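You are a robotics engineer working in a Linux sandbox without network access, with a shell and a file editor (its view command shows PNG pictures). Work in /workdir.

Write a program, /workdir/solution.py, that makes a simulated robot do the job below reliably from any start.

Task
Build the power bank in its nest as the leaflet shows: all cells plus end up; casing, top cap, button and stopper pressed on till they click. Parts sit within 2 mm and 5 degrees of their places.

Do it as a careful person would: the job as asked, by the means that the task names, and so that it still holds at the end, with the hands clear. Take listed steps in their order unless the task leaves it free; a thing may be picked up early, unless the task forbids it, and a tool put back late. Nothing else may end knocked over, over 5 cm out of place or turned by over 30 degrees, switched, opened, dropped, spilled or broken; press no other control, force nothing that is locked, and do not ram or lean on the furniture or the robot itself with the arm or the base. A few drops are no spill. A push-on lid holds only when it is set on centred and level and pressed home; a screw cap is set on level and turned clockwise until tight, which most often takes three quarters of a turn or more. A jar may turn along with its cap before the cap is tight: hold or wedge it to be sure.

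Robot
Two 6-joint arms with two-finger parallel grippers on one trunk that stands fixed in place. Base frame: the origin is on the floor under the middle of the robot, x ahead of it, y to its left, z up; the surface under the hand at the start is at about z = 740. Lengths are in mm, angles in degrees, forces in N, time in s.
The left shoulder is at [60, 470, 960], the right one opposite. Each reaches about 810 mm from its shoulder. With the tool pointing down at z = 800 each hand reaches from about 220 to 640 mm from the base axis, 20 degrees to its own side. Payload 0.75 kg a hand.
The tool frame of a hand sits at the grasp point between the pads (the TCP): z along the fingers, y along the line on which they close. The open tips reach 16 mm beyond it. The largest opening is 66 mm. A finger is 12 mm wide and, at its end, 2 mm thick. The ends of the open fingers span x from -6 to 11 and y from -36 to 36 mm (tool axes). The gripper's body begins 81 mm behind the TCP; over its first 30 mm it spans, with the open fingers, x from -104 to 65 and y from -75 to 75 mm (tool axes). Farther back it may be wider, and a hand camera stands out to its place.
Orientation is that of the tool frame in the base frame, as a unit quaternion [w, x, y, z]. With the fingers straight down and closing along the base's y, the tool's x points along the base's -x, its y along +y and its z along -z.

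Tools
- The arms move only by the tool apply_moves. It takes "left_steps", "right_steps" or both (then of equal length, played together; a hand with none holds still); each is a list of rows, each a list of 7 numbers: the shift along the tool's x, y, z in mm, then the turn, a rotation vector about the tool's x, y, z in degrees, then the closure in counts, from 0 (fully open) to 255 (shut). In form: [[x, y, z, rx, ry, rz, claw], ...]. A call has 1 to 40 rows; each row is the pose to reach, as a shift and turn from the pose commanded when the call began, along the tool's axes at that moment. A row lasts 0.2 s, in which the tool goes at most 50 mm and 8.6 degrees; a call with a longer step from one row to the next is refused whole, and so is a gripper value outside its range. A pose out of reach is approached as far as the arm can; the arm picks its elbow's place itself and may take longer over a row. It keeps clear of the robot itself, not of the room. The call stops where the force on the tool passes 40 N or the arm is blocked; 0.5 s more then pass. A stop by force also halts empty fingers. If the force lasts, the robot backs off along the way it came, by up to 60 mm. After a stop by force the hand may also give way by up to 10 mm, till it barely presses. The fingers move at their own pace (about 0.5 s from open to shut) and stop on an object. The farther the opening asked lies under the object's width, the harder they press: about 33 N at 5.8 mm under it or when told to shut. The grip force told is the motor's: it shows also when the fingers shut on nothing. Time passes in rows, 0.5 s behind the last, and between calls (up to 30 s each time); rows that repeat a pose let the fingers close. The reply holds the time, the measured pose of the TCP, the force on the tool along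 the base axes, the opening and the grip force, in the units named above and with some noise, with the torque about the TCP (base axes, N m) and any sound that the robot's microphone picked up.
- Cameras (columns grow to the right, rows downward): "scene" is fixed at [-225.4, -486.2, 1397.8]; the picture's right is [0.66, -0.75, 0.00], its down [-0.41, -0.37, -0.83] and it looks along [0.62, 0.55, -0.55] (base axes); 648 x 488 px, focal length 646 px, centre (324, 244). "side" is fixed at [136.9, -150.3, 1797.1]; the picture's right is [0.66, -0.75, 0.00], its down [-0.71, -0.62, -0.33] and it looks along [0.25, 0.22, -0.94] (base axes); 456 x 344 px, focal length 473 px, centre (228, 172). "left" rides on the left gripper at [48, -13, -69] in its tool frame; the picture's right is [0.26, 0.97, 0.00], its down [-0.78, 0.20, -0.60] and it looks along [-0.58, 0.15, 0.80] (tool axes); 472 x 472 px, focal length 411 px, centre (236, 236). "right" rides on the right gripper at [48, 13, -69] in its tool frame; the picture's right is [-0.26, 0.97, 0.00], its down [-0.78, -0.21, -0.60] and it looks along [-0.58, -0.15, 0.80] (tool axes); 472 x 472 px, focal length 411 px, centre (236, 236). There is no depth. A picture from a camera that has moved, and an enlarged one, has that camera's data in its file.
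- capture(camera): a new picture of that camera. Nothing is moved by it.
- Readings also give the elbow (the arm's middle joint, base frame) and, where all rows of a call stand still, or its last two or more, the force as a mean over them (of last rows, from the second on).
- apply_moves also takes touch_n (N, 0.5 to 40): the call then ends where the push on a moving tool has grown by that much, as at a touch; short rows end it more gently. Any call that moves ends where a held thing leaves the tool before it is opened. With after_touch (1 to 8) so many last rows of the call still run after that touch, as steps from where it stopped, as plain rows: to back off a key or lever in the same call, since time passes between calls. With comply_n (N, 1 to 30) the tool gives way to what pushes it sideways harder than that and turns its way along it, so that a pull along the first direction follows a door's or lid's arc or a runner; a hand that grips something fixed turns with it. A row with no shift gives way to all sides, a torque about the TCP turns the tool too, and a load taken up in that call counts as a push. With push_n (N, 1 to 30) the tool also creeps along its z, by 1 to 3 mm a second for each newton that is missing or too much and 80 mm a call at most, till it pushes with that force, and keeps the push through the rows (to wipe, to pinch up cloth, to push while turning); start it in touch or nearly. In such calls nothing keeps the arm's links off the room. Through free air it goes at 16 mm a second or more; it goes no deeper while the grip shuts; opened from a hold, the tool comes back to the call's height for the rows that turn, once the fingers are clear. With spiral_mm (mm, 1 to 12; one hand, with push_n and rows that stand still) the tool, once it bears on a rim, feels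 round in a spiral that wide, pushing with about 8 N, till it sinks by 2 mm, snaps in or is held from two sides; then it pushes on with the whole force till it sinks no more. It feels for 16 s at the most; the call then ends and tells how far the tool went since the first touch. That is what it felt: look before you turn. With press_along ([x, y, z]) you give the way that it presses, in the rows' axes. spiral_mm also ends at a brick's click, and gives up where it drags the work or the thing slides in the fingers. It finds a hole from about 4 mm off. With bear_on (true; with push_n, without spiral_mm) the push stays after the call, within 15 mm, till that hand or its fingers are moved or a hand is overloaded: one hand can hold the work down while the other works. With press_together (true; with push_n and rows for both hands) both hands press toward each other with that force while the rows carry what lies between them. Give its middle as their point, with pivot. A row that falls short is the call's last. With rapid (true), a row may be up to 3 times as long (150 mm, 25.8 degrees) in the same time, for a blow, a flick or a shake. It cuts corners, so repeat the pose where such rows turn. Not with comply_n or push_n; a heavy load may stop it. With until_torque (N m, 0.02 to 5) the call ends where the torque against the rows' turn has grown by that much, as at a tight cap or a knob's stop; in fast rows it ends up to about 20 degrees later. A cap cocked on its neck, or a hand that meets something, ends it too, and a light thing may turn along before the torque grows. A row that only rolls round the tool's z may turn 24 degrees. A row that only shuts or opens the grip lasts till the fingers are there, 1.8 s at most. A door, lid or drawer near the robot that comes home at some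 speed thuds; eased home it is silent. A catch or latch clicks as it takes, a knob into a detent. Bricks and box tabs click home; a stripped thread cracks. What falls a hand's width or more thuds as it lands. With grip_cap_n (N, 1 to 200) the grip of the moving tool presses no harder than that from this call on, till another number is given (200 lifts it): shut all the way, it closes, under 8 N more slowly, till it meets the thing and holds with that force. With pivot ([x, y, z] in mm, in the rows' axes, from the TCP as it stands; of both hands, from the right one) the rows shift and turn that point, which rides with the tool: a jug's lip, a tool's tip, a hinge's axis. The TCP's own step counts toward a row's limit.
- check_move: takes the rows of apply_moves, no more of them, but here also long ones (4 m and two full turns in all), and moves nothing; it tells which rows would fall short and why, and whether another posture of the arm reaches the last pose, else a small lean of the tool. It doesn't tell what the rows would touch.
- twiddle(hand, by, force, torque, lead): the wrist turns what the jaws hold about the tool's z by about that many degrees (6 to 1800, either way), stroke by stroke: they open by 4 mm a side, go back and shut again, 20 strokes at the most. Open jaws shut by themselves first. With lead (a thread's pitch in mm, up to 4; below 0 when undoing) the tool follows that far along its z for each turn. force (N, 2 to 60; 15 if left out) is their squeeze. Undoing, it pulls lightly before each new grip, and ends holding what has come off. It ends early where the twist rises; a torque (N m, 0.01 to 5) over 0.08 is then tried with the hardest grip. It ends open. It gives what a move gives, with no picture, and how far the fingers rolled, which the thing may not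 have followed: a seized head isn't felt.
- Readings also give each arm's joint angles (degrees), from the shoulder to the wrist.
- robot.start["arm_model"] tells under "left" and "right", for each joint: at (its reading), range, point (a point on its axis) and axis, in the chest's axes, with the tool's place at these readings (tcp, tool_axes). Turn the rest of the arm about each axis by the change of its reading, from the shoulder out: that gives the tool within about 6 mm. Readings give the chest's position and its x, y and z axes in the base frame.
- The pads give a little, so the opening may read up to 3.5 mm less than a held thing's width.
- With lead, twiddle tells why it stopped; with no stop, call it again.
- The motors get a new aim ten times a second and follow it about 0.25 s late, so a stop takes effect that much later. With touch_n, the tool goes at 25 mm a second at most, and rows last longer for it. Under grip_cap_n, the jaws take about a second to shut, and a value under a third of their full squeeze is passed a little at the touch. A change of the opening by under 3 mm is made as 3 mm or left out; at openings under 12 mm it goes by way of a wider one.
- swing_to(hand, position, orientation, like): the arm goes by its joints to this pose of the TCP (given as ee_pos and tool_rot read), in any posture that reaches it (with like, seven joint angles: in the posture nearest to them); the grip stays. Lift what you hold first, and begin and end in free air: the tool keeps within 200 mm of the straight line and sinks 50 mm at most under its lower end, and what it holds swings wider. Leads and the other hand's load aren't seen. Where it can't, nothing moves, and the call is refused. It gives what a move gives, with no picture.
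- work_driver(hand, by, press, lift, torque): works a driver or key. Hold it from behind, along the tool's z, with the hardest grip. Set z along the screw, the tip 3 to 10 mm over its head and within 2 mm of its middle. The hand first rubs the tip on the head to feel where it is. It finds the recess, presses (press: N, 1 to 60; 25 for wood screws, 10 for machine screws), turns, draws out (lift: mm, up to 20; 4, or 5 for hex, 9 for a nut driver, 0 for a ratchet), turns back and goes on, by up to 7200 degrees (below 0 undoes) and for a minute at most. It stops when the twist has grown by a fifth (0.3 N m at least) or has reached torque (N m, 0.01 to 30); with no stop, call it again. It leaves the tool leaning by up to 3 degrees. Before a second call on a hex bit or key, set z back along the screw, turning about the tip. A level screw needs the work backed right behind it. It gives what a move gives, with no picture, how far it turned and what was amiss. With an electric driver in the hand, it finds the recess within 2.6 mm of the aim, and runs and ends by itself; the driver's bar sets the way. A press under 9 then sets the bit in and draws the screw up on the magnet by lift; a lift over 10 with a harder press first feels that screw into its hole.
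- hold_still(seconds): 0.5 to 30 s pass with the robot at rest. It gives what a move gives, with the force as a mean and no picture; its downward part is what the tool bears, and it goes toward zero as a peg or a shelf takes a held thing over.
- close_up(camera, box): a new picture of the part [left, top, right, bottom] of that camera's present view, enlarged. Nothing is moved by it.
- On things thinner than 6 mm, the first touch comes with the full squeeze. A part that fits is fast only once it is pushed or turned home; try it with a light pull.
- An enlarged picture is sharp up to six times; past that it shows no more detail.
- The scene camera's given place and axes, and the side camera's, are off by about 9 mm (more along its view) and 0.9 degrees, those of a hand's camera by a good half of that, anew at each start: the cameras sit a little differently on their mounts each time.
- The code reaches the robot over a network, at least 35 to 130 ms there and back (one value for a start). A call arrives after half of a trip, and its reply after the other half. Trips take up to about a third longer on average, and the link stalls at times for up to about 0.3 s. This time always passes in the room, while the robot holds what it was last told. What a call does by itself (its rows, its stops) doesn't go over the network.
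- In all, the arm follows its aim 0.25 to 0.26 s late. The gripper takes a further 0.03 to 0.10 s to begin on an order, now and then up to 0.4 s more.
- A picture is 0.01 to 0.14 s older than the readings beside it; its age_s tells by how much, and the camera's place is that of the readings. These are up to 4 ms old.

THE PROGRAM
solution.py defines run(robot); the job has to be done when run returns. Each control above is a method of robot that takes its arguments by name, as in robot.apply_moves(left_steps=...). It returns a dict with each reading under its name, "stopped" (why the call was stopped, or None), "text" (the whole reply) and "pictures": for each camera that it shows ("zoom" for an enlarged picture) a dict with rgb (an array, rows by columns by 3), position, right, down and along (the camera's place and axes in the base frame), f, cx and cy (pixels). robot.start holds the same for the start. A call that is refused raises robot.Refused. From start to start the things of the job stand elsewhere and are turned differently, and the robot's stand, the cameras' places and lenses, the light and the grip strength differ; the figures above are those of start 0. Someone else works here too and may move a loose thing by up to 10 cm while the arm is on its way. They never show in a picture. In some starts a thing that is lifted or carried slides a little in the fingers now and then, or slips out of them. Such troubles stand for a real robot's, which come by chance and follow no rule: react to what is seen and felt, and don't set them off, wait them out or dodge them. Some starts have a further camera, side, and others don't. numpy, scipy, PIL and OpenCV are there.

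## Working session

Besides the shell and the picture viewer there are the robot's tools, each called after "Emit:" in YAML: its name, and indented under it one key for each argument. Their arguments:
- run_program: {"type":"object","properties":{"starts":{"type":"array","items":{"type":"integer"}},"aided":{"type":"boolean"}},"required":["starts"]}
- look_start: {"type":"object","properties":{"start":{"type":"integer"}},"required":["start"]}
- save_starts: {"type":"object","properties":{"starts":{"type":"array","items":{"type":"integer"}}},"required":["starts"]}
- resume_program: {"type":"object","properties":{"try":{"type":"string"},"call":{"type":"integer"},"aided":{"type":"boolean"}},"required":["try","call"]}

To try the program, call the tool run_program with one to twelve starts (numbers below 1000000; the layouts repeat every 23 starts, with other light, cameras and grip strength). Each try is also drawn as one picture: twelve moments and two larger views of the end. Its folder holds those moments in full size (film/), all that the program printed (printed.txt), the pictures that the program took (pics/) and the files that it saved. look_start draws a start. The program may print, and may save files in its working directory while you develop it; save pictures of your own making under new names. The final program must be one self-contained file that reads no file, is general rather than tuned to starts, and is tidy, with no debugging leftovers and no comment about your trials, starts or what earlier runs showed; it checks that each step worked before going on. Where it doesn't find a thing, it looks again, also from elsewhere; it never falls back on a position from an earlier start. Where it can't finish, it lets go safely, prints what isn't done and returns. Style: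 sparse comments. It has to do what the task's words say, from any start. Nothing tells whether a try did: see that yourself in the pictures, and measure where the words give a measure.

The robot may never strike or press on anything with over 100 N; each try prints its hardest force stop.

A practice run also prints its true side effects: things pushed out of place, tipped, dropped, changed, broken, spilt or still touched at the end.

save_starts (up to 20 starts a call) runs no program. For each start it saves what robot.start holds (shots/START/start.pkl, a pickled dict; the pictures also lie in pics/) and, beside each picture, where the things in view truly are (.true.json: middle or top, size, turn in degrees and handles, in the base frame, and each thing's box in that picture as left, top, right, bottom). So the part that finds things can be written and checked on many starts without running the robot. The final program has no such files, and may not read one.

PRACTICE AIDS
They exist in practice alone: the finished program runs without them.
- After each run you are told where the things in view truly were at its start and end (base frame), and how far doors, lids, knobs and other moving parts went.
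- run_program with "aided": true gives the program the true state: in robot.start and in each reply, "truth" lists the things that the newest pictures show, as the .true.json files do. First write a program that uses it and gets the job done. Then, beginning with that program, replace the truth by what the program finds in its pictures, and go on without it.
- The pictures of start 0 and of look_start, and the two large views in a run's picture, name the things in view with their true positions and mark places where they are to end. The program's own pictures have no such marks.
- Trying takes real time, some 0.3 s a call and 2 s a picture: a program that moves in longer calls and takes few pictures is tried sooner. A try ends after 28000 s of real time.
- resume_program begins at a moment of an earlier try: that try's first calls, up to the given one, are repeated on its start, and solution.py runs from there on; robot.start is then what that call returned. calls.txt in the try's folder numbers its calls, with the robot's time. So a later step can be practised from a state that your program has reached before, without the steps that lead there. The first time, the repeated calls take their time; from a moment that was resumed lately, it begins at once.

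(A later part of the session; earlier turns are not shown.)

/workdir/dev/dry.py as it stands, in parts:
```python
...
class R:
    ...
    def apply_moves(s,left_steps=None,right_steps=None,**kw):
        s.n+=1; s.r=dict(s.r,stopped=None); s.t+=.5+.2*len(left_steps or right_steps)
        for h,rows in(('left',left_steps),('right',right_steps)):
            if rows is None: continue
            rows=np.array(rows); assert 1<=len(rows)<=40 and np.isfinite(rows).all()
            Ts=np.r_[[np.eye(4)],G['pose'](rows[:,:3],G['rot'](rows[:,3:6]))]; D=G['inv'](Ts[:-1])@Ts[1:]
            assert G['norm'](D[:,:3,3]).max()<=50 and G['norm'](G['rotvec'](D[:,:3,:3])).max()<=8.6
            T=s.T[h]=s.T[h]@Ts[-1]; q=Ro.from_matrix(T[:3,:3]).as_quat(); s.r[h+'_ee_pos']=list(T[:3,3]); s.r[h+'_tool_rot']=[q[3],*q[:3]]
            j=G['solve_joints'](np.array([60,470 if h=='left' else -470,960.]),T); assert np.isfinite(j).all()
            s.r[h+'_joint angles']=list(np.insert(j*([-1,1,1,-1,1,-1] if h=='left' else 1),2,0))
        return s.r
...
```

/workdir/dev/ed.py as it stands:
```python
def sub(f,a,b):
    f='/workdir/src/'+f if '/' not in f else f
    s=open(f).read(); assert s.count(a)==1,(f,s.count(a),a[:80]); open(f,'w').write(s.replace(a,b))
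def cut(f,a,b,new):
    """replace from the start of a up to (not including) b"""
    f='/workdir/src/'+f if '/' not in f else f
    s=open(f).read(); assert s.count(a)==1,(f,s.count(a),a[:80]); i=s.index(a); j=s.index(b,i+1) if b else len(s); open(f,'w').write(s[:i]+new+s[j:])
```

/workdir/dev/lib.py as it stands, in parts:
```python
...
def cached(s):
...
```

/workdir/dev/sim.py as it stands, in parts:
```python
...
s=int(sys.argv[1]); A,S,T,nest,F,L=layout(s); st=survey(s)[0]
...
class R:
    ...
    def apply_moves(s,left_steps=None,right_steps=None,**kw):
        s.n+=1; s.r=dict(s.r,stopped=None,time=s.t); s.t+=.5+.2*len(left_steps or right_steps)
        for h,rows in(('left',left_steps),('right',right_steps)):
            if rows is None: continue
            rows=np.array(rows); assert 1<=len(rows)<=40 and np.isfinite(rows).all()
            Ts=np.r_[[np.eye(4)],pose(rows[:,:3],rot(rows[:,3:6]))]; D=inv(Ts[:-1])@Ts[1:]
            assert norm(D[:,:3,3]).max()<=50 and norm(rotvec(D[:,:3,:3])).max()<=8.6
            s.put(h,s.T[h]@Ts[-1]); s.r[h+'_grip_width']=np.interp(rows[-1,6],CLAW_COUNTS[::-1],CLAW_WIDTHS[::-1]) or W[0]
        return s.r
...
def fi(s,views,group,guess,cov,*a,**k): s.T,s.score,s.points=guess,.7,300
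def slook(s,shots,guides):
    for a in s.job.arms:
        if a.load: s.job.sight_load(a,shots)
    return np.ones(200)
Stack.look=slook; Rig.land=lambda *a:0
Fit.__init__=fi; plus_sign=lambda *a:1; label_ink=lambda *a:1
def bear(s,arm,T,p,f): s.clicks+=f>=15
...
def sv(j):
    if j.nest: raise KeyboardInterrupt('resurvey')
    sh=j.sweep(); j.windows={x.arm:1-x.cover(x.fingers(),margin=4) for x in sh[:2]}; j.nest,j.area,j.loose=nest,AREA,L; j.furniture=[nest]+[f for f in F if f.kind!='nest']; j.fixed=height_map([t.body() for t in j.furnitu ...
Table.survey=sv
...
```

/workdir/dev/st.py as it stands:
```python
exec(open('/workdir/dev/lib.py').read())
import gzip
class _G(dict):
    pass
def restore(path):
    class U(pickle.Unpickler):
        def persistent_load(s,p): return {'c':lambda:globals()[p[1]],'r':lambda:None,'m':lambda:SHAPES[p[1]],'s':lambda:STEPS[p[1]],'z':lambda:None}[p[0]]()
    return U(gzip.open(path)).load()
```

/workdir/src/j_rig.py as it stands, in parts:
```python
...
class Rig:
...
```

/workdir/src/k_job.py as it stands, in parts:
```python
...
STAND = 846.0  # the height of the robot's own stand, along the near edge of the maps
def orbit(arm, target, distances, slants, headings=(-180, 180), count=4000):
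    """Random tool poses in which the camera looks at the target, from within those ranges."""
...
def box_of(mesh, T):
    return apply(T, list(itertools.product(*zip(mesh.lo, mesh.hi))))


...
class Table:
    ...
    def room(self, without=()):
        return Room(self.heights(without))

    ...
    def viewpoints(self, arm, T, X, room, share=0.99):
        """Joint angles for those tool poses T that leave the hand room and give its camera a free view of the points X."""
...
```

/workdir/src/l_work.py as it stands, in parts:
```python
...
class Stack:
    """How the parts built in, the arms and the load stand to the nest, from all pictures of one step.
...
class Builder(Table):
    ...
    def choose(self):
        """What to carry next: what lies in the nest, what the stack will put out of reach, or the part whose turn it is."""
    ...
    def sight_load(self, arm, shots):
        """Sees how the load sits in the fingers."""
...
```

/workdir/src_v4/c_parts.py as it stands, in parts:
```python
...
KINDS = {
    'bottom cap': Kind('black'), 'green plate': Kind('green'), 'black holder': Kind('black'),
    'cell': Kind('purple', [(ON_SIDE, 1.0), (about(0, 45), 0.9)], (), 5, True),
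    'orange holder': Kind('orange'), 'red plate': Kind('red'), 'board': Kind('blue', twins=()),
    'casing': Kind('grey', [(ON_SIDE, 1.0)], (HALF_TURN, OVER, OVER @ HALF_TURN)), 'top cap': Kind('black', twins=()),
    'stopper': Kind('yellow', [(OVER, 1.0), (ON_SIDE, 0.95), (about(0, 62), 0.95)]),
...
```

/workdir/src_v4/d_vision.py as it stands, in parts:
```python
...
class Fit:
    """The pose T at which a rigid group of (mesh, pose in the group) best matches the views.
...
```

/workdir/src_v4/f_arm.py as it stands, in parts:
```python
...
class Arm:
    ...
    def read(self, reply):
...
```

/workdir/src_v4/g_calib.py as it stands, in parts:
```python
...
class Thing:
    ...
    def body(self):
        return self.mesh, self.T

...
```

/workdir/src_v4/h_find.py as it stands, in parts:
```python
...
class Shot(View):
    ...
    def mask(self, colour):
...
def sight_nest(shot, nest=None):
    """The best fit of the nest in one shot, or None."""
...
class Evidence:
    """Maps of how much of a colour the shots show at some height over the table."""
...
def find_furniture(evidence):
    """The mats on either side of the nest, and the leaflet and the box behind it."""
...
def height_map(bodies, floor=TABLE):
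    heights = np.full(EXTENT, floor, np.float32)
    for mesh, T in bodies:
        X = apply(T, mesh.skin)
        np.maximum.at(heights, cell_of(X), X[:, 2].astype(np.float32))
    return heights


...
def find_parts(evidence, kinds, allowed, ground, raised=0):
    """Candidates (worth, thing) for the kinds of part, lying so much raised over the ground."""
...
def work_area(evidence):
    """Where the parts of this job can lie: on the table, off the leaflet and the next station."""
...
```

```bash
cd /workdir; python3 - <<'EOF'
exec(open('/workdir/dev/ed.py').read())
S='/workdir/dev/sim.py'
sub(S,"Fit.__init__=fi;","""def slook(s,shots,guides):
    for a in s.job.arms:
        if a.load: s.job.sight_load(a,shots)
    return np.ones(200)
Stack.look=slook; Rig.land=lambda *a:0
Fit.__init__=fi;""")
sub(S,"s.n+=1; s.r=dict(s.r,stopped=None);","s.n+=1; s.r=dict(s.r,stopped=None,time=s.t);")
sub(S,"j.fixed=height_map([t.body() for t in j.furniture])","j.fixed=height_map([t.body() for t in j.furniture]); j.fixed[0]=STAND")
EOF
(for s in 0 2 4 6 8 10 12 14 16 18 20 22; do OMP_NUM_THREADS=1 timeout 200 python3 dev/sim.py $s 2>&1 | tail -4 | cut -c1-420; done > tmp/simA.txt) & (for s in 1 3 5 7 9 11 13 15 17 19 21; do OMP_NUM_THREADS=1 timeout 200 python3 dev/sim.py $s 2>&1 | tail -4| cut -c1-420; done > tmp/simB.txt); wait; cat tmp/simA.txt tmp/simB.txt
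```

```text
0 botpL(3) greeL(3) blarL(3) cellL(3) cellL(3) cellR(3) cellR(3) cellR(4) orarL(3) redeR(3) boadR(3) casgL*(6) casgL(3) toppR*(5) toppL(3) butnL(3) storR(3) | calls 375 sim 657 pics 173 cpu 22
2 botpL(3) greeL(3) blarL(3) cellL(3) cellR(4) cellR(3) cellR(3) cellR(3) orarL(3) redeR(4) boadR(5) casgL*(11) casgL*(6) casgL(3) toppL(3) butnR(3) storL(7) | calls 360 sim 673 pics 171 cpu 11
4 butnL*(7) botpL(3) greeL(3) blarL(3) cellL(3) cellL(3) cellR(3) cellR(4) cellR(4) orarL(3) redeR(5) boadR(5) casgL*(8) casgL(3) toppR(4) butnL(3) storR*(7) storL(3) | calls 384 sim 715 pics 178 cpu 14
6 botpL(5) greeL(4) blarL(5) cellL(3) cellL(3) cellR(4) cellR(3) cellR(4) orarL(4) redeR(5) boadR(5) casgL*(6) casgL(3) toppR*(8) toppL(4) butnR(3) storL(4) | calls 364 sim 658 pics 174 cpu 15
8 cellR*(9) storR*(14) botpL(4) greeL(4) blarL(5) cellR(3) cellR(3) cellR(3) cellR(3) cellR(8) orarR(3) redeR(3) boadR(3) casgL*(13) casgR*(7) casgR(3) toppR(3) butnR(3) storR(4) | calls 397 sim 754 pics 183 cpu 30
10 botpL(3) greeL(3) blarL(3) cellL(3) cellL(4) cellR(4) cellR(3) cellR(3) orarL(3) redeR(5) boadR(5) casgL*(11) casgL*(6) casgL(3) toppL(3) butnL(3) storL(7) | calls 354 sim 648 pics 168 cpu 11
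12 botpL(3) greeL(3) blarL(4) cellL(3) cellL(3) cellL(4) cellR(4) cellR(4) orarL(4) redeR(8) boadR*(6) boadL(3) casgL*(6) casgL(3) toppR*(6) toppL(3) butnL(3) storL(3) | calls 370 sim 686 pics 172 cpu 27
14 storL*(11) botpR(3) greeL(4) blarL(5) cellL(3) cellR(3) cellR(3) cellR*(7) cellR(3) cellR*(7) cellR(3) orarL(3) redeR(3) boadR(3) casgL*(6) casgR(3) toppR(3) butnR(3) storL(3) | calls 406 sim 705 pics 185 cpu 28
16 butnR*(7) botpL(4) greeL(4) blarL(4) cellL(3) cellR(3) cellR(3) cellR(3) cellR(3) orarL(4) redeR(3) boadR(3) casgL*(7) casgL(3) toppL(4) butnR(3) storL(3) | calls 370 sim 660 pics 170 cpu 11
18 butnR*(7) botpL(4) greeL(4) blarL(6) cellL(3) cellR(3) cellR(3) cellR(3) cellR(3) orarR(4) redeR(3) boadR(3) casgL*(6) casgR(3) toppR(3) butnR(3) storR(3) | calls 369 sim 677 pics 173 cpu 11
20 orarL*(10) botpL*(7) botpR(4) greeL*(19) greeR(11) blarR(17) cellL(3) cellR(3) cellR(3) cellR(3) cellR(4) orarL(6) redeR(4) boadR(4) casgL*(17) casgR*(8) casgR(4) toppR(3) butnR(3) storR(4) | calls 418 sim 774 pics 185 cpu 39
22 botpL(3) greeL(3) blarL(3) cellL(3) cellL(3) cellR(3) cellR(3) cellR(3) orarL(4) redeR(5) boadR(5) casgL*(7) casgL(3) toppR(5) butnR(3) storL(3) | calls 350 sim 646 pics 164 cpu 9
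1 storL*(7) botpL(3) greeL(3) blarL(4) cellL(3) cellR(4) cellR(4) cellR(3) cellR(3) orarL(3) redeR(5) boadR(5) casgL*(5) casgL(3) toppL(5) butnL(3) storL(3) | calls 385 sim 674 pics 170 cpu 11
3 botpL(3) greeL(3) blarL(3) cellL(3) cellR(4) cellR(3) cellR(3) cellR(3) orarL(4) redeR(4) boadR(4) casgL*(6) casgL(3) toppR(5) butnR(3) storR*(7) storL(3) | calls 377 sim 653 pics 170 cpu 13
5 storL*(7) botpL(3) greeL(3) blarL(3) cellL(3) cellR(4) cellR(4) cellR(3) cellR(3) orarL(3) redeR(5) boadR(5) casgL*(6) casgL(3) toppR(6) butnR*(9) butnR(3) storL(3) | calls 381 sim 705 pics 179 cpu 11
7 botpL(3) greeL(3) blarL(3) cellL(3) cellL(3) cellR(4) cellR(3) cellR*(7) cellR(3) orarL(3) redeR(5) boadL(4) casgL*(13) !Trouble('no way for the arm')['deliver', 'put_down', 'travel', 'course'] casgL(3) toppR*(6) toppL(3) butnL(3) storL(6) | calls 431 sim 748 pics 177 cpu 23
9 botpL(4) greeL(4) blarR(4) cellR(3) cellR(3) cellR(3) cellR(3) cellR(3) orarL(4) redeR(3) boadR(3) casgL*(17) casgR*(7) casgR(3) toppR(3) butnR(3) storR(3) | calls 369 sim 710 pics 171 cpu 11
11 butnL*(7) botpL(3) greeL(3) blarL(3) cellL(3) cellL(3) cellR(3) cellR(3) cellR(3) orarL(3) redeR(4) boadR(5) casgL*(9) casgL(3) toppL*(5) toppL(3) butnL(3) storL(3) | calls 387 sim 707 pics 174 cpu 16
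13 botpL(4) greeL(4) blarL(5) cellR(3) cellR(3) cellR(3) cellR(3) cellR(3) orarR(3) redeR(3) boadR(3) casgL(3) toppR*(5) toppR(3) butnR(3) storR(3) | calls 356 sim 636 pics 164 cpu 14
15 storL*(11) botpL(4) greeL(3) blarL(3) cellL(3) cellL(3) cellL(5) cellR*(5) cellL(3) cellR*(5) cellL(3) orarL(3) redeR*(19) redeL(8) boadL(4) casgL*(8) casgL(3) toppL(3) butnR(5) storL(4) | calls 445 sim 802 pics 190 cpu 55
17 botpL(3) greeL(3) blarL(3) cellL(3) cellR*(5) cellL(3) cellR(5) cellR(4) cellR(4) orarL(3) redeR(8) boadL(5) casgL*(6) casgL(3) toppL(3) butnL*(10) butnL(3) storR*(10) storL(3) | calls 419 sim 757 pics 183 cpu 30
19 botpL(3) greeL(3) blarL(3) cellL(3) cellL(3) cellL(3) cellR(4) cellR(4) orarL(4) redeR(8) boadL(5) casgL*(6) casgL(3) toppR*(6) toppL(3) butnL(3) storL(4) | calls 394 sim 735 pics 171 cpu 23
21 botpL(3) greeL(3) blarL(3) cellL(3) cellL(3) cellL(3) cellR(3) cellR(3) orarL(3) redeR(5) boadL(4) casgL*(12) casgL*(6) casgL(3) toppR(5) butnL(3) storL(10) | calls 383 sim 672 pics 170 cpu 13
```

```bash
cd /workdir; cat > dev/mem.py <<'EOF'
exec(open('/workdir/dev/st.py').read())
import tracemalloc,resource
def rss(tag): print(tag,'peak %.0f now %.0f'%tuple(np.array(tracemalloc.get_traced_memory()[::-1])/1e6),'maxrss',resource.getrusage(0).ru_maxrss//1024); tracemalloc.reset_peak()
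tracemalloc.start(); rss('start')
A,S,T,nest=cached(5); rss('shots %d'%len(S))
for s in S: s.mask('green'); s.clear
rss('masks')
f=sight_nest(S[0]); rss('sight_nest')
ev=Evidence(S,nest); ev.furniture=[nest]+find_furniture(ev); rss('furniture')
area=work_area(ev); fixed=height_map([t.body() for t in ev.furniture]); rss('area')
found=find_parts(ev,collections.Counter({n:k.count for n,k in KINDS.items()}),area,np.minimum(fixed,746)); rss('parts')
del ev,S; rss('freed')
job=restore('/workdir/runs/032_start28/st/0950.pkl')
for a in job.arms: a.trim=np.eye(4); a.shunned=[]
job.cleared=collections.Counter(); rss('job')
l=job.choose(); rss('choose '+l.thing.kind)
arm=job.arms[0]; room=job.room(); q=job.viewpoints(arm,orbit(arm,nest.T[:3,3],(200,330),(0,50),count=12000),box_of(*nest.body()),room,0.7); rss('viewpoints')
EOF
OMP_NUM_THREADS=1 timeout 200 python3 dev/mem.py 2>&1 | tail -14
```

```text
start peak 0 now 0 maxrss 91
shots 22 peak 83 now 80 maxrss 175
masks peak 150 now 139 maxrss 243
sight_nest peak 139 now 139 maxrss 244
furniture peak 193 now 153 maxrss 288
area peak 200 now 173 maxrss 302
parts peak 241 now 177 maxrss 335
freed peak 177 now 35 maxrss 335
job peak 38 now 37 maxrss 335
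choose casing peak 73 now 37 maxrss 335
viewpoints peak 74 now 39 maxrss 335
```

Emit:
run_program:
  starts: [23,24,2,3,4,28,6,30,8,32,10,11]
  aided: true

```text
start 23: the program ran to its end; ended at 1118 s after 846 calls; force stops 0; side effects: none; picture: runs/034_start23/film.png
truly, at the start (base frame, mm): bottom cap middle [312.0, 188.0, 745.0], turned 135.0 degrees; green contact plate middle [348.0, 373.0, 754.0], turned -95.0 degrees; black cell holder middle [489.0, 134.0, 746.0], turned -93.0 degrees; round cell middle [357.0, 89.0, 772.0], turned -38.0 degrees; round cell middle [359.0, 39.0, 772.0], turned 143.0 degrees; round cell middle [610.0, -209.0, 772.0], turned 160.0 degrees; round cell middle [578.0, -189.0, 749.0], turned 90.0 degrees; round cell middle [458.0, -224.0, 778.0], turned -61.0 degrees; orange cell holder middle [300.0, 420.0, 754.0], turned -107.0 degrees; red contact plate middle [458.0, -145.0, 754.0], turned -90.0 degrees; control board middle [402.0, -145.0, 758.0], turned -90.0 degrees; outer casing middle [576.0, 405.0, 759.0], turned 47.0 degrees; top cap middle [478.0, -329.0, 745.0], turned 23.0 degrees; dust stopper middle [390.0, -272.0, 746.0], turned -174.0 degrees; cell mat middle [400.0, -145.0, 750.0], turned -90.0 degrees; flat battery pack middle [315.0, -460.0, 756.0], turned -90.0 degrees
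truly, at the end (base frame, mm): bottom cap middle [440.0, 75.0, 755.0], turned -90.0 degrees; green contact plate middle [440.0, 75.0, 755.0], turned 90.0 degrees; black cell holder middle [440.0, 75.0, 761.0], turned -90.0 degrees; round cell middle [440.0, 116.0, 789.0], turned -24.0 degrees; round cell middle [440.0, 96.0, 789.0], turned 146.0 degrees; round cell middle [440.0, 55.0, 789.0], turned -125.0 degrees; round cell middle [440.0, 34.0, 789.0], turned 169.0 degrees; orange cell holder middle [440.0, 75.0, 819.0], turned -90.0 degrees; red contact plate middle [440.0, 76.0, 823.0], turned -90.0 degrees; control board middle [440.0, 76.0, 829.0], turned -90.0 degrees; outer casing middle [440.0, 75.0, 795.0], turned -90.0 degrees; top cap middle [440.0, 75.0, 836.0], turned -90.0 degrees; power button middle [440.0, 43.0, 843.0], turned 95.0 degrees; dust stopper middle [440.0, 103.0, 844.0], turned 90.0 degrees; flat battery pack middle [315.0, -460.0, 756.0], turned -90.0 degrees; main board middle [315.0, -550.0, 755.0], turned -90.0 degrees

start 24: the program ran to its end; ended at 996 s after 713 calls; force stops 0; side effects: none; picture: runs/034_start24/film.png
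truly, at the start (base frame, mm): bottom cap middle [421.0, 68.0, 749.0], turned -130.0 degrees; green contact plate middle [382.0, 387.0, 754.0], turned -109.0 degrees; black cell holder middle [548.0, 175.0, 746.0], turned 156.0 degrees; round cell middle [324.0, 196.0, 772.0], turned -10.0 degrees; round cell middle [551.0, -116.0, 778.0], turned -89.0 degrees; round cell middle [641.0, -199.0, 772.0], turned -81.0 degrees; round cell middle [553.0, -196.0, 778.0], turned -89.0 degrees; round cell middle [479.0, -233.0, 778.0], turned 64.0 degrees; orange cell holder middle [520.0, 284.0, 754.0], turned -32.0 degrees; red contact plate middle [488.0, -158.0, 754.0], turned -89.0 degrees; control board middle [432.0, -159.0, 758.0], turned -89.0 degrees; outer casing middle [564.0, 416.0, 759.0], turned 164.0 degrees; top cap middle [474.0, -19.0, 745.0], turned -4.0 degrees; power button middle [332.0, 77.0, 746.0], turned -132.0 degrees; dust stopper middle [498.0, 58.0, 756.0], turned -125.0 degrees; cell mat middle [430.0, -159.0, 750.0], turned -89.0 degrees
truly, at the end (base frame, mm): bottom cap middle [490.0, 76.0, 755.0], turned -90.0 degrees; green contact plate middle [489.0, 76.0, 755.0], turned -90.0 degrees; black cell holder middle [490.0, 76.0, 761.0], turned 90.0 degrees; round cell middle [490.0, 117.0, 789.0], turned -141.0 degrees; round cell middle [490.0, 76.0, 789.0], turned -102.0 degrees; round cell middle [490.0, 56.0, 789.0], turned -6.0 degrees; round cell middle [489.0, 35.0, 789.0], turned -104.0 degrees; round cell middle [490.0, 96.0, 789.0], turned -155.0 degrees; red contact plate middle [490.0, 76.0, 823.0], turned -90.0 degrees; control board middle [490.0, 76.0, 829.0], turned -90.0 degrees; outer casing middle [490.0, 76.0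, 795.0], turned -90.0 degrees; top cap middle [490.0, 76.0, 836.0], turned -90.0 degrees; power button middle [490.0, 44.0, 843.0], turned 131.0 degrees; dust stopper middle [490.0, 104.0, 843.0], turned -90.0 degrees; flat battery pack middle [365.0, -460.0, 756.0], turned -90.0 degrees; main board middle [365.0, -550.0, 755.0], turned -90.0 degrees

start 2: the program ran to its end; ended at 1110 s after 776 calls; force stops 0; side effects: none; picture: runs/034_start2/film.png
truly, at the start (base frame, mm): bottom cap middle [306.0, 341.0, 751.0], turned -91.0 degrees; green contact plate middle [363.0, 340.0, 754.0], turned -91.0 degrees; black cell holder middle [334.0, 163.0, 746.0], turned 147.0 degrees; round cell middle [584.0, 62.0, 772.0], turned 164.0 degrees; round cell middle [543.0, -112.0, 778.0], turned -146.0 degrees; round cell middle [550.0, -150.0, 778.0], turned 144.0 degrees; round cell middle [487.0, -235.0, 778.0], turned -95.0 degrees; round cell middle [504.0, -295.0, 772.0], turned -93.0 degrees; orange cell holder middle [517.0, 336.0, 754.0], turned -132.0 degrees; red contact plate middle [508.0, -145.0, 754.0], turned -90.0 degrees; control board middle [452.0, -145.0, 758.0], turned -90.0 degrees; outer casing middle [516.0, 198.0, 754.0], turned -3.0 degrees; top cap middle [343.0, 69.0, 745.0], turned -3.0 degrees; power button middle [312.0, -206.0, 752.0], turned -48.0 degrees; dust stopper middle [551.0, 104.0, 746.0], turned 86.0 degrees; cell mat middle [450.0, -145.0, 750.0], turned -90.0 degrees
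truly, at the end (base frame, mm): bottom cap middle [490.0, 75.0, 755.0], turned 90.0 degrees; green contact plate middle [490.0, 75.0, 755.0], turned 90.0 degrees; black cell holder middle [490.0, 75.0, 761.0], turned -90.0 degrees; round cell middle [490.0, 116.0, 789.0], turned 105.0 degrees; round cell middle [490.0, 55.0, 789.0], turned -56.0 degrees; round cell middle [490.0, 75.0, 789.0], turned 54.0 degrees; round cell middle [490.0, 96.0, 789.0], turned -138.0 degrees; orange cell holder middle [490.0, 75.0, 819.0], turned -90.0 degrees; red contact plate middle [491.0, 76.0, 823.0], turned -90.0 degrees; outer casing middle [490.0, 75.0, 795.0], turned -90.0 degrees; top cap middle [490.0, 75.0, 836.0], turned -90.0 degrees; power button middle [490.0, 43.0, 843.0], turned 120.0 degrees; dust stopper middle [490.0, 103.0, 843.0], turned 90.0 degrees; flat battery pack middle [365.0, -460.0, 756.0], turned -90.0 degrees; main board middle [365.0, -550.0, 755.0], turned -90.0 degrees; narrow parts mat middle [424.0, 339.0, 746.0], turned -91.0 degrees

start 3: the program ran to its end; ended at 1126 s after 858 calls; force stops 0; side effects: none; picture: runs/034_start3/film.png
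truly, at the start (base frame, mm): bottom cap middle [336.0, 118.0, 745.0], turned 103.0 degrees; green contact plate middle [393.0, 302.0, 754.0], turned -89.0 degrees; black cell holder middle [470.0, 335.0, 752.0], turned 95.0 degrees; round cell middle [332.0, 24.0, 772.0], turned -109.0 degrees; round cell middle [566.0, -83.0, 778.0], turned -88.0 degrees; round cell middle [647.0, -192.0, 772.0], turned -102.0 degrees; round cell middle [562.0, -264.0, 772.0], turned -143.0 degrees; round cell middle [497.0, -283.0, 772.0], turned -74.0 degrees; orange cell holder middle [415.0, 54.0, 748.0], turned -72.0 degrees; red contact plate middle [503.0, -125.0, 754.0], turned -88.0 degrees; control board middle [447.0, -128.0, 758.0], turned -88.0 degrees; outer casing middle [323.0, 277.0, 760.0], turned 105.0 degrees; top cap middle [387.0, -30.0, 751.0], turned -180.0 degrees; power button middle [448.0, -216.0, 752.0], turned -30.0 degrees; dust stopper middle [313.0, -289.0, 746.0], turned 78.0 degrees; cell mat middle [445.0, -128.0, 750.0], turned -88.0 degrees
truly, at the end (base frame, mm): bottom cap middle [490.0, 75.0, 755.0], turned -90.0 degrees; green contact plate middle [489.0, 75.0, 755.0], turned -90.0 degrees; black cell holder middle [490.0, 75.0, 761.0], turned -90.0 degrees; round cell middle [489.0, 116.0, 789.0], turned -100.0 degrees; round cell middle [489.0, 75.0, 789.0], turned -10.0 degrees; round cell middle [489.0, 55.0, 789.0], turned -30.0 degrees; round cell middle [489.0, 35.0, 789.0], turned -8.0 degrees; round cell middle [489.0, 96.0, 789.0], turned 77.0 degrees; orange cell holder middle [489.0, 76.0, 819.0], turned -90.0 degrees; red contact plate middle [489.0, 76.0, 823.0], turned -90.0 degrees; control board middle [489.0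, 76.0, 829.0], turned -90.0 degrees; outer casing middle [490.0, 75.0, 795.0], turned 90.0 degrees; top cap middle [490.0, 75.0, 836.0], turned -90.0 degrees; power button middle [490.0, 43.0, 843.0], turned -145.0 degrees; dust stopper middle [490.0, 103.0, 843.0], turned -90.0 degrees; flat battery pack middle [365.0, -460.0, 756.0], turned -90.0 degrees

start 4: the program ran to its end; ended at 1337 s after 1060 calls; force stops 1, the hardest at 40 N; side effects: none; picture: runs/034_start4/film.png
truly, at the start (base frame, mm): bottom cap middle [336.0, 87.0, 745.0], turned -168.0 degrees; green contact plate middle [375.0, 368.0, 754.0], turned -98.0 degrees; black cell holder middle [442.0, 425.0, 752.0], turned 105.0 degrees; round cell middle [409.0, -7.0, 772.0], turned 137.0 degrees; round cell middle [341.0, -91.0, 778.0], turned -52.0 degrees; round cell middle [381.0, -149.0, 778.0], turned 52.0 degrees; round cell middle [684.0, -183.0, 772.0], turned -124.0 degrees; round cell middle [323.0, -280.0, 749.0], turned 174.0 degrees; orange cell holder middle [425.0, 193.0, 748.0], turned -92.0 degrees; red contact plate middle [489.0, -160.0, 754.0], turned -95.0 degrees; control board middle [433.0, -154.0, 758.0], turned -95.0 degrees; outer casing middle [549.0, 416.0, 760.0], turned -82.0 degrees; top cap middle [449.0, -294.0, 749.0], turned 98.0 degrees; power button middle [553.0, 45.0, 746.0], turned 89.0 degrees; dust stopper middle [614.0, -307.0, 746.0], turned 161.0 degrees; cell mat middle [431.0, -154.0, 750.0], turned -95.0 degrees
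truly, at the end (base frame, mm): bottom cap middle [490.0, 75.0, 755.0], turned -90.0 degrees; green contact plate middle [489.0, 75.0, 755.0], turned 90.0 degrees; black cell holder middle [490.0, 76.0, 761.0], turned -90.0 degrees; round cell middle [489.0, 117.0, 789.0], turned -162.0 degrees; round cell middle [489.0, 96.0, 789.0], turned -52.0 degrees; round cell middle [489.0, 76.0, 789.0], turned -159.0 degrees; round cell middle [489.0, 35.0, 789.0], turned -78.0 degrees; round cell middle [489.0, 55.0, 789.0], turned -24.0 degrees; orange cell holder middle [489.0, 76.0, 819.0], turned 90.0 degrees; red contact plate middle [489.0, 76.0, 823.0], turned -90.0 degrees; control board middle [489.0, 76.0, 829.0], turned -90.0 degrees; outer casing middle [490.0, 75.0, 795.0], turned 90.0 degrees; top cap middle [490.0, 75.0, 836.0], turned -90.0 degrees; power button middle [490.0, 43.0, 843.0], turned -176.0 degrees; dust stopper middle [490.0, 103.0, 843.0], turned -90.0 degrees; flat battery pack middle [365.0, -460.0, 756.0], turned -90.0 degrees

start 28: the program ran to its end; ended at 1159 s after 787 calls; force stops 0; side effects: none; picture: runs/034_start28/film.png
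truly, at the start (base frame, mm): bottom cap middle [404.0, 218.0, 745.0], turned -2.0 degrees; green contact plate middle [379.0, 350.0, 754.0], turned -96.0 degrees; black cell holder middle [364.0, 69.0, 746.0], turned -74.0 degrees; round cell middle [584.0, 18.0, 772.0], turned -91.0 degrees; round cell middle [552.0, -129.0, 778.0], turned -93.0 degrees; round cell middle [550.0, -169.0, 778.0], turned -93.0 degrees; round cell middle [619.0, -179.0, 772.0], turned -35.0 degrees; round cell middle [338.0, -239.0, 778.0], turned 150.0 degrees; orange cell holder middle [541.0, 163.0, 751.0], turned 4.0 degrees; red contact plate middle [486.0, -166.0, 754.0], turned -93.0 degrees; control board middle [430.0, -163.0, 758.0], turned -93.0 degrees; outer casing middle [609.0, 363.0, 759.0], turned -34.0 degrees; top cap middle [374.0, -65.0, 751.0], turned 159.0 degrees; power button middle [496.0, -49.0, 746.0], turned -8.0 degrees; dust stopper middle [485.0, 73.0, 756.0], turned 91.0 degrees; cell mat middle [428.0, -163.0, 750.0], turned -93.0 degrees
truly, at the end (base frame, mm): bottom cap middle [490.0, 75.0, 755.0], turned 90.0 degrees; green contact plate middle [490.0, 75.0, 755.0], turned 90.0 degrees; black cell holder middle [490.0, 76.0, 761.0], turned -90.0 degrees; round cell middle [490.0, 116.0, 789.0], turned -169.0 degrees; round cell middle [490.0, 34.0, 789.0], turned -79.0 degrees; round cell middle [490.0, 55.0, 789.0], turned -116.0 degrees; round cell middle [490.0, 76.0, 789.0], turned -34.0 degrees; round cell middle [490.0, 96.0, 789.0], turned 41.0 degrees; orange cell holder middle [490.0, 76.0, 819.0], turned -90.0 degrees; red contact plate middle [491.0, 76.0, 823.0], turned -90.0 degrees; control board middle [491.0, 76.0,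 829.0], turned -90.0 degrees; outer casing middle [490.0, 75.0, 795.0], turned -90.0 degrees; top cap middle [490.0, 75.0, 836.0], turned -90.0 degrees; power button middle [490.0, 43.0, 843.0], turned -139.0 degrees; dust stopper middle [490.0, 103.0, 843.0], turned 91.0 degrees; flat battery pack middle [365.0, -460.0, 756.0], turned -90.0 degrees

start 6: the program ran to its end; ended at 1325 s after 904 calls; force stops 0; side effects: none; picture: runs/034_start6/film.png
truly, at the start (base frame, mm): bottom cap middle [391.0, 209.0, 749.0], turned -15.0 degrees; green contact plate middle [405.0, 303.0, 754.0], turned -90.0 degrees; black cell holder middle [460.0, 303.0, 752.0], turned -90.0 degrees; round cell middle [486.0, 193.0, 772.0], turned 124.0 degrees; round cell middle [472.0, 126.0, 772.0], turned -38.0 degrees; round cell middle [640.0, -38.0, 772.0], turned 83.0 degrees; round cell middle [519.0, -126.0, 778.0], turned 145.0 degrees; round cell middle [513.0, -306.0, 778.0], turned -142.0 degrees; orange cell holder middle [568.0, 242.0, 754.0], turned -72.0 degrees; red contact plate middle [543.0, -209.0, 754.0], turned -93.0 degrees; control board middle [487.0, -207.0, 758.0], turned -93.0 degrees; outer casing middle [411.0, 396.0, 759.0], turned 12.0 degrees; top cap middle [482.0, 25.0, 748.0], turned -113.0 degrees; power button middle [569.0, -282.0, 752.0], turned 98.0 degrees; dust stopper middle [568.0, 113.0, 745.0], turned 177.0 degrees; cell mat middle [485.0, -206.0, 750.0], turned -93.0 degrees
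truly, at the end (base frame, mm): bottom cap middle [540.0, 25.0, 755.0], turned -90.0 degrees; green contact plate middle [540.0, 25.0, 755.0], turned 90.0 degrees; black cell holder middle [540.0, 25.0, 761.0], turned -90.0 degrees; round cell middle [540.0, 66.0, 789.0], turned -38.0 degrees; round cell middle [540.0, 5.0, 789.0], turned 108.0 degrees; round cell middle [540.0, 25.0, 789.0], turned -111.0 degrees; round cell middle [540.0, 46.0, 789.0], turned -7.0 degrees; orange cell holder middle [540.0, 25.0, 819.0], turned -90.0 degrees; red contact plate middle [540.0, 25.0, 823.0], turned -91.0 degrees; outer casing middle [540.0, 25.0, 795.0], turned -90.0 degrees; top cap middle [540.0, 25.0, 836.0], turned -90.0 degrees; power button middle [540.0, -7.0, 843.0], turned -159.0 degrees; dust stopper middle [540.0, 53.0, 843.0], turned 89.0 degrees; flat battery pack middle [415.0, -510.0, 756.0], turned -90.0 degrees; main board middle [415.0, -600.0, 755.0], turned -90.0 degrees; narrow parts mat middle [466.0, 303.0, 746.0], turned -90.0 degrees

start 30: the program ran to its end; ended at 1309 s after 895 calls; force stops 0; side effects: pb stopper is still touched; picture: runs/034_start30/film.png
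truly, at the start (base frame, mm): bottom cap middle [307.0, 217.0, 745.0], turned 97.0 degrees; green contact plate middle [339.0, 365.0, 754.0], turned -90.0 degrees; black cell holder middle [323.0, 77.0, 746.0], turned 23.0 degrees; round cell middle [460.0, 252.0, 772.0], turned 151.0 degrees; round cell middle [570.0, -62.0, 770.0], turned 175.0 degrees; round cell middle [522.0, -95.0, 778.0], turned -90.0 degrees; round cell middle [311.0, -136.0, 778.0], turned 111.0 degrees; round cell middle [605.0, -125.0, 772.0], turned 23.0 degrees; orange cell holder middle [377.0, 244.0, 751.0], turned -78.0 degrees; red contact plate middle [458.0, -95.0, 754.0], turned -90.0 degrees; control board middle [402.0, -95.0, 758.0], turned -90.0 degrees; outer casing middle [525.0, 163.0, 754.0], turned -90.0 degrees; top cap middle [518.0, -277.0, 745.0], turned 34.0 degrees; power button middle [336.0, 19.0, 746.0], turned 112.0 degrees; dust stopper middle [514.0, 35.0, 746.0], turned -82.0 degrees; cell mat middle [400.0, -95.0, 750.0], turned -90.0 degrees
truly, at the end (base frame, mm): bottom cap middle [440.0, 126.0, 755.0], turned -90.0 degrees; green contact plate middle [439.0, 126.0, 755.0], turned -90.0 degrees; black cell holder middle [439.0, 126.0, 761.0], turned 90.0 degrees; round cell middle [439.0, 166.0, 789.0], turned 132.0 degrees; round cell middle [440.0, 85.0, 789.0], turned -101.0 degrees; round cell middle [440.0, 126.0, 789.0], turned -3.0 degrees; round cell middle [439.0, 146.0, 789.0], turned -81.0 degrees; round cell middle [440.0, 105.0, 789.0], turned 105.0 degrees; orange cell holder middle [439.0, 126.0, 819.0], turned 90.0 degrees; red contact plate middle [439.0, 126.0, 823.0], turned -90.0 degrees; control board middle [439.0, 126.0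, 829.0], turned -90.0 degrees; outer casing middle [440.0, 126.0, 795.0], turned -90.0 degrees; top cap middle [440.0, 126.0, 836.0], turned -90.0 degrees; power button middle [440.0, 94.0, 843.0], turned -175.0 degrees; dust stopper middle [511.0, 36.0, 776.0], turned -75.0 degrees; cell mat middle [400.0, -95.0, 750.0], turned -90.0 degrees
aborted too many troubles

start 8: the program ran to its end; ended at 1047 s after 687 calls; force stops 0; side effects: none; picture: runs/034_start8/film.png
truly, at the start (base frame, mm): bottom cap middle [485.0, 199.0, 751.0], turned 95.0 degrees; green contact plate middle [386.0, 221.0, 754.0], turned -90.0 degrees; black cell holder middle [412.0, 97.0, 749.0], turned -78.0 degrees; round cell middle [557.0, -81.0, 749.0], turned -90.0 degrees; round cell middle [552.0, -123.0, 778.0], turned -74.0 degrees; round cell middle [578.0, -220.0, 778.0], turned -87.0 degrees; round cell middle [732.0, -272.0, 772.0], turned 114.0 degrees; round cell middle [332.0, -330.0, 778.0], turned 157.0 degrees; orange cell holder middle [397.0, -35.0, 748.0], turned -141.0 degrees; red contact plate middle [514.0, -224.0, 754.0], turned -87.0 degrees; control board middle [458.0, -227.0, 758.0], turned -87.0 degrees; outer casing middle [634.0, 295.0, 758.0], turned -14.0 degrees; top cap middle [384.0, -282.0, 751.0], turned 91.0 degrees; dust stopper middle [582.0, -43.0, 746.0], turned 73.0 degrees; cell mat middle [456.0, -227.0, 750.0], turned -87.0 degrees; narrow parts mat middle [447.0, 221.0, 746.0], turned -90.0 degrees
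truly, at the end (base frame, mm): bottom cap middle [490.0, -25.0, 755.0], turned 90.0 degrees; green contact plate middle [490.0, -25.0, 755.0], turned 90.0 degrees; black cell holder middle [490.0, -25.0, 761.0], turned -90.0 degrees; round cell middle [491.0, -45.0, 789.0], turned 14.0 degrees; round cell middle [491.0, -5.0, 789.0], turned -11.0 degrees; round cell middle [491.0, -25.0, 789.0], turned -9.0 degrees; round cell middle [732.0, -272.0, 772.0], turned 114.0 degrees; round cell middle [491.0, 16.0, 789.0], turned -22.0 degrees; orange cell holder middle [397.0, -35.0, 748.0], turned -141.0 degrees; red contact plate middle [514.0, -224.0, 754.0], turned -87.0 degrees; control board middle [458.0, -227.0, 758.0], turned -87.0 degrees; outer casing middle [634.0, 295.0, 758.0], turned -14.0 degrees; top cap middle [384.0, -282.0, 751.0], turned 91.0 degrees; shells carton middle [745.0, -415.0, 785.0], turned -87.0 degrees; cell mat middle [456.0, -227.0, 750.0], turned -87.0 degrees; leaflet middle [719.0, -25.0, 873.0], turned -90.0 degrees
aborted too many troubles

start 32: the program ran to its end; ended at 1531 s after 1006 calls; force stops 0; side effects: none; picture: runs/034_start32/film.png
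truly, at the start (base frame, mm): bottom cap middle [304.0, 333.0, 751.0], turned -102.0 degrees; green contact plate middle [365.0, 245.0, 754.0], turned -92.0 degrees; black cell holder middle [416.0, 33.0, 746.0], turned -81.0 degrees; round cell middle [356.0, -24.0, 772.0], turned -93.0 degrees; round cell middle [360.0, -108.0, 772.0], turned 84.0 degrees; round cell middle [572.0, -245.0, 778.0], turned -90.0 degrees; round cell middle [696.0, -271.0, 772.0], turned -42.0 degrees; round cell middle [366.0, -395.0, 772.0], turned 105.0 degrees; orange cell holder middle [590.0, 302.0, 752.0], turned -179.0 degrees; red contact plate middle [508.0, -245.0, 754.0], turned -90.0 degrees; control board middle [452.0, -245.0, 758.0], turned -90.0 degrees; outer casing middle [580.0, 12.0, 754.0], turned -97.0 degrees; top cap middle [380.0, -283.0, 751.0], turned -105.0 degrees; power button middle [634.0, -268.0, 746.0], turned -70.0 degrees; dust stopper middle [441.0, -407.0, 746.0], turned -111.0 degrees; narrow parts mat middle [426.0, 243.0, 746.0], turned -92.0 degrees
truly, at the end (base frame, mm): bottom cap middle [490.0, -25.0, 755.0], turned 90.0 degrees; green contact plate middle [490.0, -25.0, 755.0], turned 90.0 degrees; black cell holder middle [463.0, -93.0, 765.0], turned -95.0 degrees; round cell middle [434.0, -98.0, 749.0], turned -128.0 degrees; round cell middle [440.0, -52.0, 753.0], turned -112.0 degrees; round cell middle [438.0, -75.0, 752.0], turned -125.0 degrees; round cell middle [423.0, -122.0, 749.0], turned 67.0 degrees; round cell middle [439.0, -29.0, 753.0], turned -127.0 degrees; orange cell holder middle [398.0, -38.0, 751.0], turned 90.0 degrees; red contact plate middle [381.0, -33.0, 741.0], turned 90.0 degrees; control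 board middle [366.0, -47.0, 747.0], turned -91.0 degrees; outer casing middle [348.0, 45.0, 781.0], turned -149.0 degrees; top cap middle [380.0, -283.0, 751.0], turned -105.0 degrees; power button middle [634.0, -268.0, 746.0], turned -70.0 degrees; dust stopper middle [441.0, -407.0, 746.0], turned -111.0 degrees; narrow parts mat middle [426.0, 243.0, 746.0], turned -92.0 degrees
aborted too many troubles

start 10: the program ran to its end; ended at 1002 s after 744 calls; force stops 0; side effects: none; picture: runs/034_start10/film.png
truly, at the start (base frame, mm): bottom cap middle [366.0, 459.0, 749.0], turned -20.0 degrees; green contact plate middle [383.0, 364.0, 754.0], turned -95.0 degrees; black cell holder middle [556.0, 291.0, 752.0], turned -78.0 degrees; round cell middle [585.0, -20.0, 772.0], turned 80.0 degrees; round cell middle [572.0, -105.0, 778.0], turned -90.0 degrees; round cell middle [334.0, -143.0, 778.0], turned -147.0 degrees; round cell middle [572.0, -185.0, 778.0], turned -90.0 degrees; round cell middle [620.0, -137.0, 772.0], turned -72.0 degrees; orange cell holder middle [354.0, 200.0, 748.0], turned 122.0 degrees; red contact plate middle [508.0, -145.0, 754.0], turned -90.0 degrees; control board middle [452.0, -145.0, 758.0], turned -90.0 degrees; outer casing middle [492.0, 181.0, 758.0], turned -7.0 degrees; top cap middle [371.0, 29.0, 745.0], turned 171.0 degrees; power button middle [410.0, 83.0, 746.0], turned -158.0 degrees; dust stopper middle [554.0, 101.0, 746.0], turned -130.0 degrees; narrow parts mat middle [443.0, 359.0, 746.0], turned -95.0 degrees
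truly, at the end (base frame, mm): bottom cap middle [490.0, 75.0, 755.0], turned 90.0 degrees; green contact plate middle [490.0, 75.0, 755.0], turned 90.0 degrees; black cell holder middle [490.0, 75.0, 761.0], turned -90.0 degrees; round cell middle [489.0, 34.0, 789.0], turned 126.0 degrees; round cell middle [490.0, 75.0, 789.0], turned -90.0 degrees; round cell middle [490.0, 116.0, 789.0], turned -27.0 degrees; round cell middle [489.0, 96.0, 789.0], turned -104.0 degrees; round cell middle [489.0, 55.0, 789.0], turned -44.0 degrees; orange cell holder middle [490.0, 75.0, 819.0], turned -90.0 degrees; red contact plate middle [489.0, 75.0, 823.0], turned -90.0 degrees; control board middle [489.0, 75.0, 829.0], turned -90.0 degrees; outer casing middle [490.0, 75.0, 795.0], turned 90.0 degrees; top cap middle [490.0, 76.0, 836.0], turned -90.0 degrees; power button middle [490.0, 44.0, 843.0], turned -155.0 degrees; dust stopper middle [490.0, 104.0, 843.0], turned -90.0 degrees; flat battery pack middle [365.0, -460.0, 756.0], turned -90.0 degrees

start 11: the program ran to its end; ended at 1443 s after 1019 calls; force stops 0; side effects: none; picture: runs/034_start11/film.png
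truly, at the start (base frame, mm): bottom cap middle [495.0, 174.0, 750.0], turned -44.0 degrees; green contact plate middle [366.0, 330.0, 754.0], turned -94.0 degrees; black cell holder middle [317.0, 364.0, 752.0], turned 77.0 degrees; round cell middle [578.0, 88.0, 772.0], turned -162.0 degrees; round cell middle [328.0, -54.0, 778.0], turned 11.0 degrees; round cell middle [547.0, -127.0, 778.0], turned -91.0 degrees; round cell middle [621.0, -165.0, 772.0], turned 15.0 degrees; round cell middle [464.0, -226.0, 778.0], turned 158.0 degrees; orange cell holder middle [500.0, 371.0, 754.0], turned -79.0 degrees; red contact plate middle [483.0, -126.0, 754.0], turned -91.0 degrees; control board middle [427.0, -125.0, 758.0], turned -91.0 degrees; outer casing middle [668.0, 400.0, 754.0], turned -7.0 degrees; top cap middle [368.0, -55.0, 751.0], turned 87.0 degrees; power button middle [483.0, 45.0, 756.0], turned -166.0 degrees; dust stopper middle [284.0, 75.0, 746.0], turned 37.0 degrees; narrow parts mat middle [427.0, 326.0, 746.0], turned -94.0 degrees
truly, at the end (base frame, mm): bottom cap middle [490.0, 75.0, 755.0], turned -90.0 degrees; green contact plate middle [489.0, 76.0, 755.0], turned 90.0 degrees; black cell holder middle [490.0, 75.0, 761.0], turned -90.0 degrees; round cell middle [490.0, 96.0, 789.0], turned 149.0 degrees; round cell middle [490.0, 116.0, 789.0], turned 33.0 degrees; round cell middle [490.0, 55.0, 789.0], turned -2.0 degrees; round cell middle [490.0, 35.0, 789.0], turned 42.0 degrees; round cell middle [490.0, 75.0, 789.0], turned -51.0 degrees; orange cell holder middle [490.0, 76.0, 819.0], turned 90.0 degrees; red contact plate middle [490.0, 76.0, 823.0], turned -90.0 degrees; control board middle [491.0, 76.0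, 829.0], turned -90.0 degrees; outer casing middle [490.0, 75.0, 795.0], turned -90.0 degrees; top cap middle [490.0, 75.0, 836.0], turned -90.0 degrees; power button middle [490.0, 43.0, 843.0], turned -140.0 degrees; dust stopper middle [490.0, 103.0, 843.0], turned -90.0 degrees; flat battery pack middle [365.0, -460.0, 756.0], turned -90.0 degrees
```

```bash
cd /workdir; sort -k2 -n tmp/mem.txt | tail -2; cat > dev/sum.sh <<'EOF'
#!/bin/bash
for d in /workdir/runs/$1_start${2:-*}; do [ -d $d ] && echo "== $(basename $d)" && grep -E "BUILT|TROUBLE|ABANDON|END|NOWATCH|SETTLE|BUG" $d/log.txt | sed "s/in \[.*, '\([a-z_]*\)', '\([a-z_]*\)'\]/\1.\2/; s/the arm was stopped: stopped in/STOP/" | cut -c1-${W:-130} | awk '{ if ($2=="BUILT") printf "%s%s ", $1,substr($3,1,3); else if ($2=="SETTLE"||$2=="NOWATCH"||$2=="ABANDON") printf "%s%s ", $1,$2; else printf "\n   %s\n", $0 }' | grep -v '^$' | head -${N:-20}; done
EOF
chmod +x dev/sum.sh; dev/sum.sh 034
```

```text
== 034_start10
[94]bot [153]gre [188]bla [224]cel [254]cel [296]cel [330]cel [371]cel [410]ora [461]red [494]boa [601]cas [665]top [698]but [742]sto 
   [744] END 15 sim 1002 real 1544
== 034_start11
[112]bot [157]gre [193]bla [233]cel [276]cel [366]cel [424]cel 
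   [448] TROUBLE Lost('the black holder is not in its place') try_gate.look
   [518] TROUBLE Lost('the black holder is not in its place') try_gate.look
[581]cel [614]ora [648]red [679]boa 
   [711] TROUBLE Trouble('STOP row 7 (left hand): the held thing left the tool; the commanded pose is now the measured one') follow.s
   [712] TROUBLE Lost('the casing has slipped out') in ['deliver']
   [741] TROUBLE Lost('the casing is not where it was') in ['pick', 'lose']
[877]cas [947]top [983]but [1017]sto 
   [1019] END 15 sim 1443 real 2088
== 034_start2
[91]bot [150]gre [187]bla [231]cel [266]cel [297]cel [328]cel [403]cel [440]ora [496]red [533]boa [637]cas [689]top [736]but [774]sto 
   [776] END 15 sim 1110 real 1619
== 034_start23
[89]bot [151]gre 
   [157] TROUBLE Lost('the black holder is not where it was') in ['pick', 'lose']
   [195] TROUBLE Lost('the black holder is not where it was') grasp.lose
[268]bla [299]cel [330]cel [377]cel [409]cel [461]cel [491]ora [544]red [595]boa [704]cas [768]top [808]but [844]sto 
   [846] END 15 sim 1118 real 1755
== 034_start24
[110]bot [155]gre [193]bla [223]cel [268]cel [301]cel [336]cel [367]cel [399]ora [469]red [509]boa [585]cas [636]top [666]but [711]sto 
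   [713] END 15 sim 996 real 1483
== 034_start28
[110]bot [149]gre [189]bla [233]cel [265]cel [299]cel [348]cel [378]cel 
   [382] TROUBLE Lost('the orange holder is not where it was') in ['pick', 'lose']
[443]ora [488]red [519]boa [593]cas [670]top [753]but [785]sto 
   [787] END 15 sim 1159 real 1801
== 034_start3
[84]bot [121]gre [154]bla [188]cel 
   [298] TROUBLE Trouble('the cell does not go in') put_in.enter
[321]cel [369]cel [404]cel [462]cel [496]ora [530]red [580]boa [715]cas [764]top [798]but [856]sto 
   [858] END 15 sim 1126 real 1851
== 034_start30
   [65] TROUBLE Lost('the bottom cap is not where it was') in ['pick', 'lose']
[120]bot [157]gre [218]bla [249]cel [291]cel [321]cel [352]cel 
   [364] TROUBLE Trouble('STOP row 5 (right hand): the held thing left the tool; the commanded pose is now the measured one') follow.
   [365] TROUBLE Lost('the cell has slipped out') in ['deliver']
[424]cel [455]ora [489]red [522]boa 
   [543] TROUBLE Trouble('no way for the arm') travel.course
   [584] TROUBLE Trouble('STOP row 7 (left hand): the held thing left the tool; the commanded pose is now the measured one') follow.s
   [585] TROUBLE Lost('the casing has slipped out') in ['deliver']
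   [613] TROUBLE Lost('the casing is not where it was') in ['pick', 'lose']
   [636] TROUBLE Lost('no casing is in sight') in ['choose']
[773]cas [842]top [875]but 
   [892] TROUBLE Trouble('the stopper is not seen in the hand') in ['deliver', 'sight_load']
   [893] TROUBLE Trouble('the stopper is not seen in the hand') in ['deliver', 'sight_load']
   [894] TROUBLE Trouble('the stopper is not seen in the hand') in ['deliver', 'sight_load']
   [895] TROUBLE Trouble('the stopper is not seen in the hand') in ['deliver', 'sight_load']
   [895] END 14 sim 1308 real 1831
== 034_start32
[89]bot [146]gre [178]bla [209]cel [252]cel [289]cel [324]cel [359]cel [398]ora [438]red [492]boa 
   [551] TROUBLE Lost('the orange holder is not in its place') approach.look
   [587] TROUBLE Lost('no black holder is in sight') in ['choose']
   [624] TROUBLE Lost('no bottom cap is in sight') in ['choose']
   [657] TROUBLE Lost('no bottom cap is in sight') in ['choose']
   [680] TROUBLE Lost('no bottom cap is in sight') in ['choose']
   [706] TROUBLE Lost('the cell is not where it was') in ['pick', 'lose']
   [732] TROUBLE Lost('no bottom cap is in sight') in ['choose']
   [773] TROUBLE Lost('no bottom cap is in sight') in ['choose']
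   [796] TROUBLE Lost('no bottom cap is in sight') in ['choose']
[866]bot 
   [866] TROUBLE Lost('no green plate is in sight') in ['choose']
   [944] TROUBLE Lost('the cell is not where it was') grasp.lose
   [1006] TROUBLE Lost('the cell is not where it was') grasp.lose
   [1006] END 1 sim 1531 real 1996
== 034_start4
[111]bot [176]gre [227]bla [261]cel [308]cel [344]cel [382]cel [415]cel [460]ora 
   [580] TROUBLE Trouble('the red plate does not go in') put_in.enter
   [696] TROUBLE Trouble('the red plate does not go in') put_in.enter
[698]ABANDON [760]red [793]boa [895]cas [957]top [995]but [1058]sto 
   [1060] END 15 sim 1337 real 2039
== 034_start6
[91]bot [130]gre [165]bla [218]cel [248]cel [281]cel [310]cel [363]cel [395]ora [427]red [466]boa 
   [506] TROUBLE Lost('the orange holder is not in its place') approach.look
   [553] TROUBLE Lost('the orange holder is not in its place') approach.look
   [600] TROUBLE Lost('the orange holder is not in its place') approach.look
   [648] TROUBLE Lost('the orange holder is not in its place') approach.look
[733]cas [828]top [869]but [902]sto 
   [904] END 15 sim 1325 real 1917
== 034_start8
[87]ABANDON [137]bot [183]gre [224]bla [255]cel [294]cel [331]cel [384]cel 
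   [384] TROUBLE Lost('the cell is not where it was') in ['choose', 'lose']
   [429] TROUBLE Lost('the stopper is not where it was') grasp.lose
   [462] TROUBLE Lost('the cell is not where it was') in ['choose', 'lose']
   [488] TROUBLE Lost('the cell is not where it was') in ['choose', 'lose']
   [513] TROUBLE Lost('the cell is not where it was') in ['choose', 'lose']
   [536] TROUBLE Lost('the cell is not where it was') in ['choose', 'lose']
   [563] TROUBLE Lost('the cell is not where it was') in ['choose', 'lose']
   [588] TROUBLE Lost('the cell is not where it was') in ['choose', 'lose']
   [613] TROUBLE Lost('the cell is not where it was') in ['choose', 'lose']
   [639] TROUBLE Lost('the cell is not where it was') in ['choose', 'lose']
   [662] TROUBLE Lost('no cell is in sight') in ['choose']
   [687] TROUBLE Lost('the cell is not where it was') in ['choose', 'lose']
   [687] END 7 sim 1047 real 1440sort: cannot read: tmp/mem.txt: No such file or directory
```

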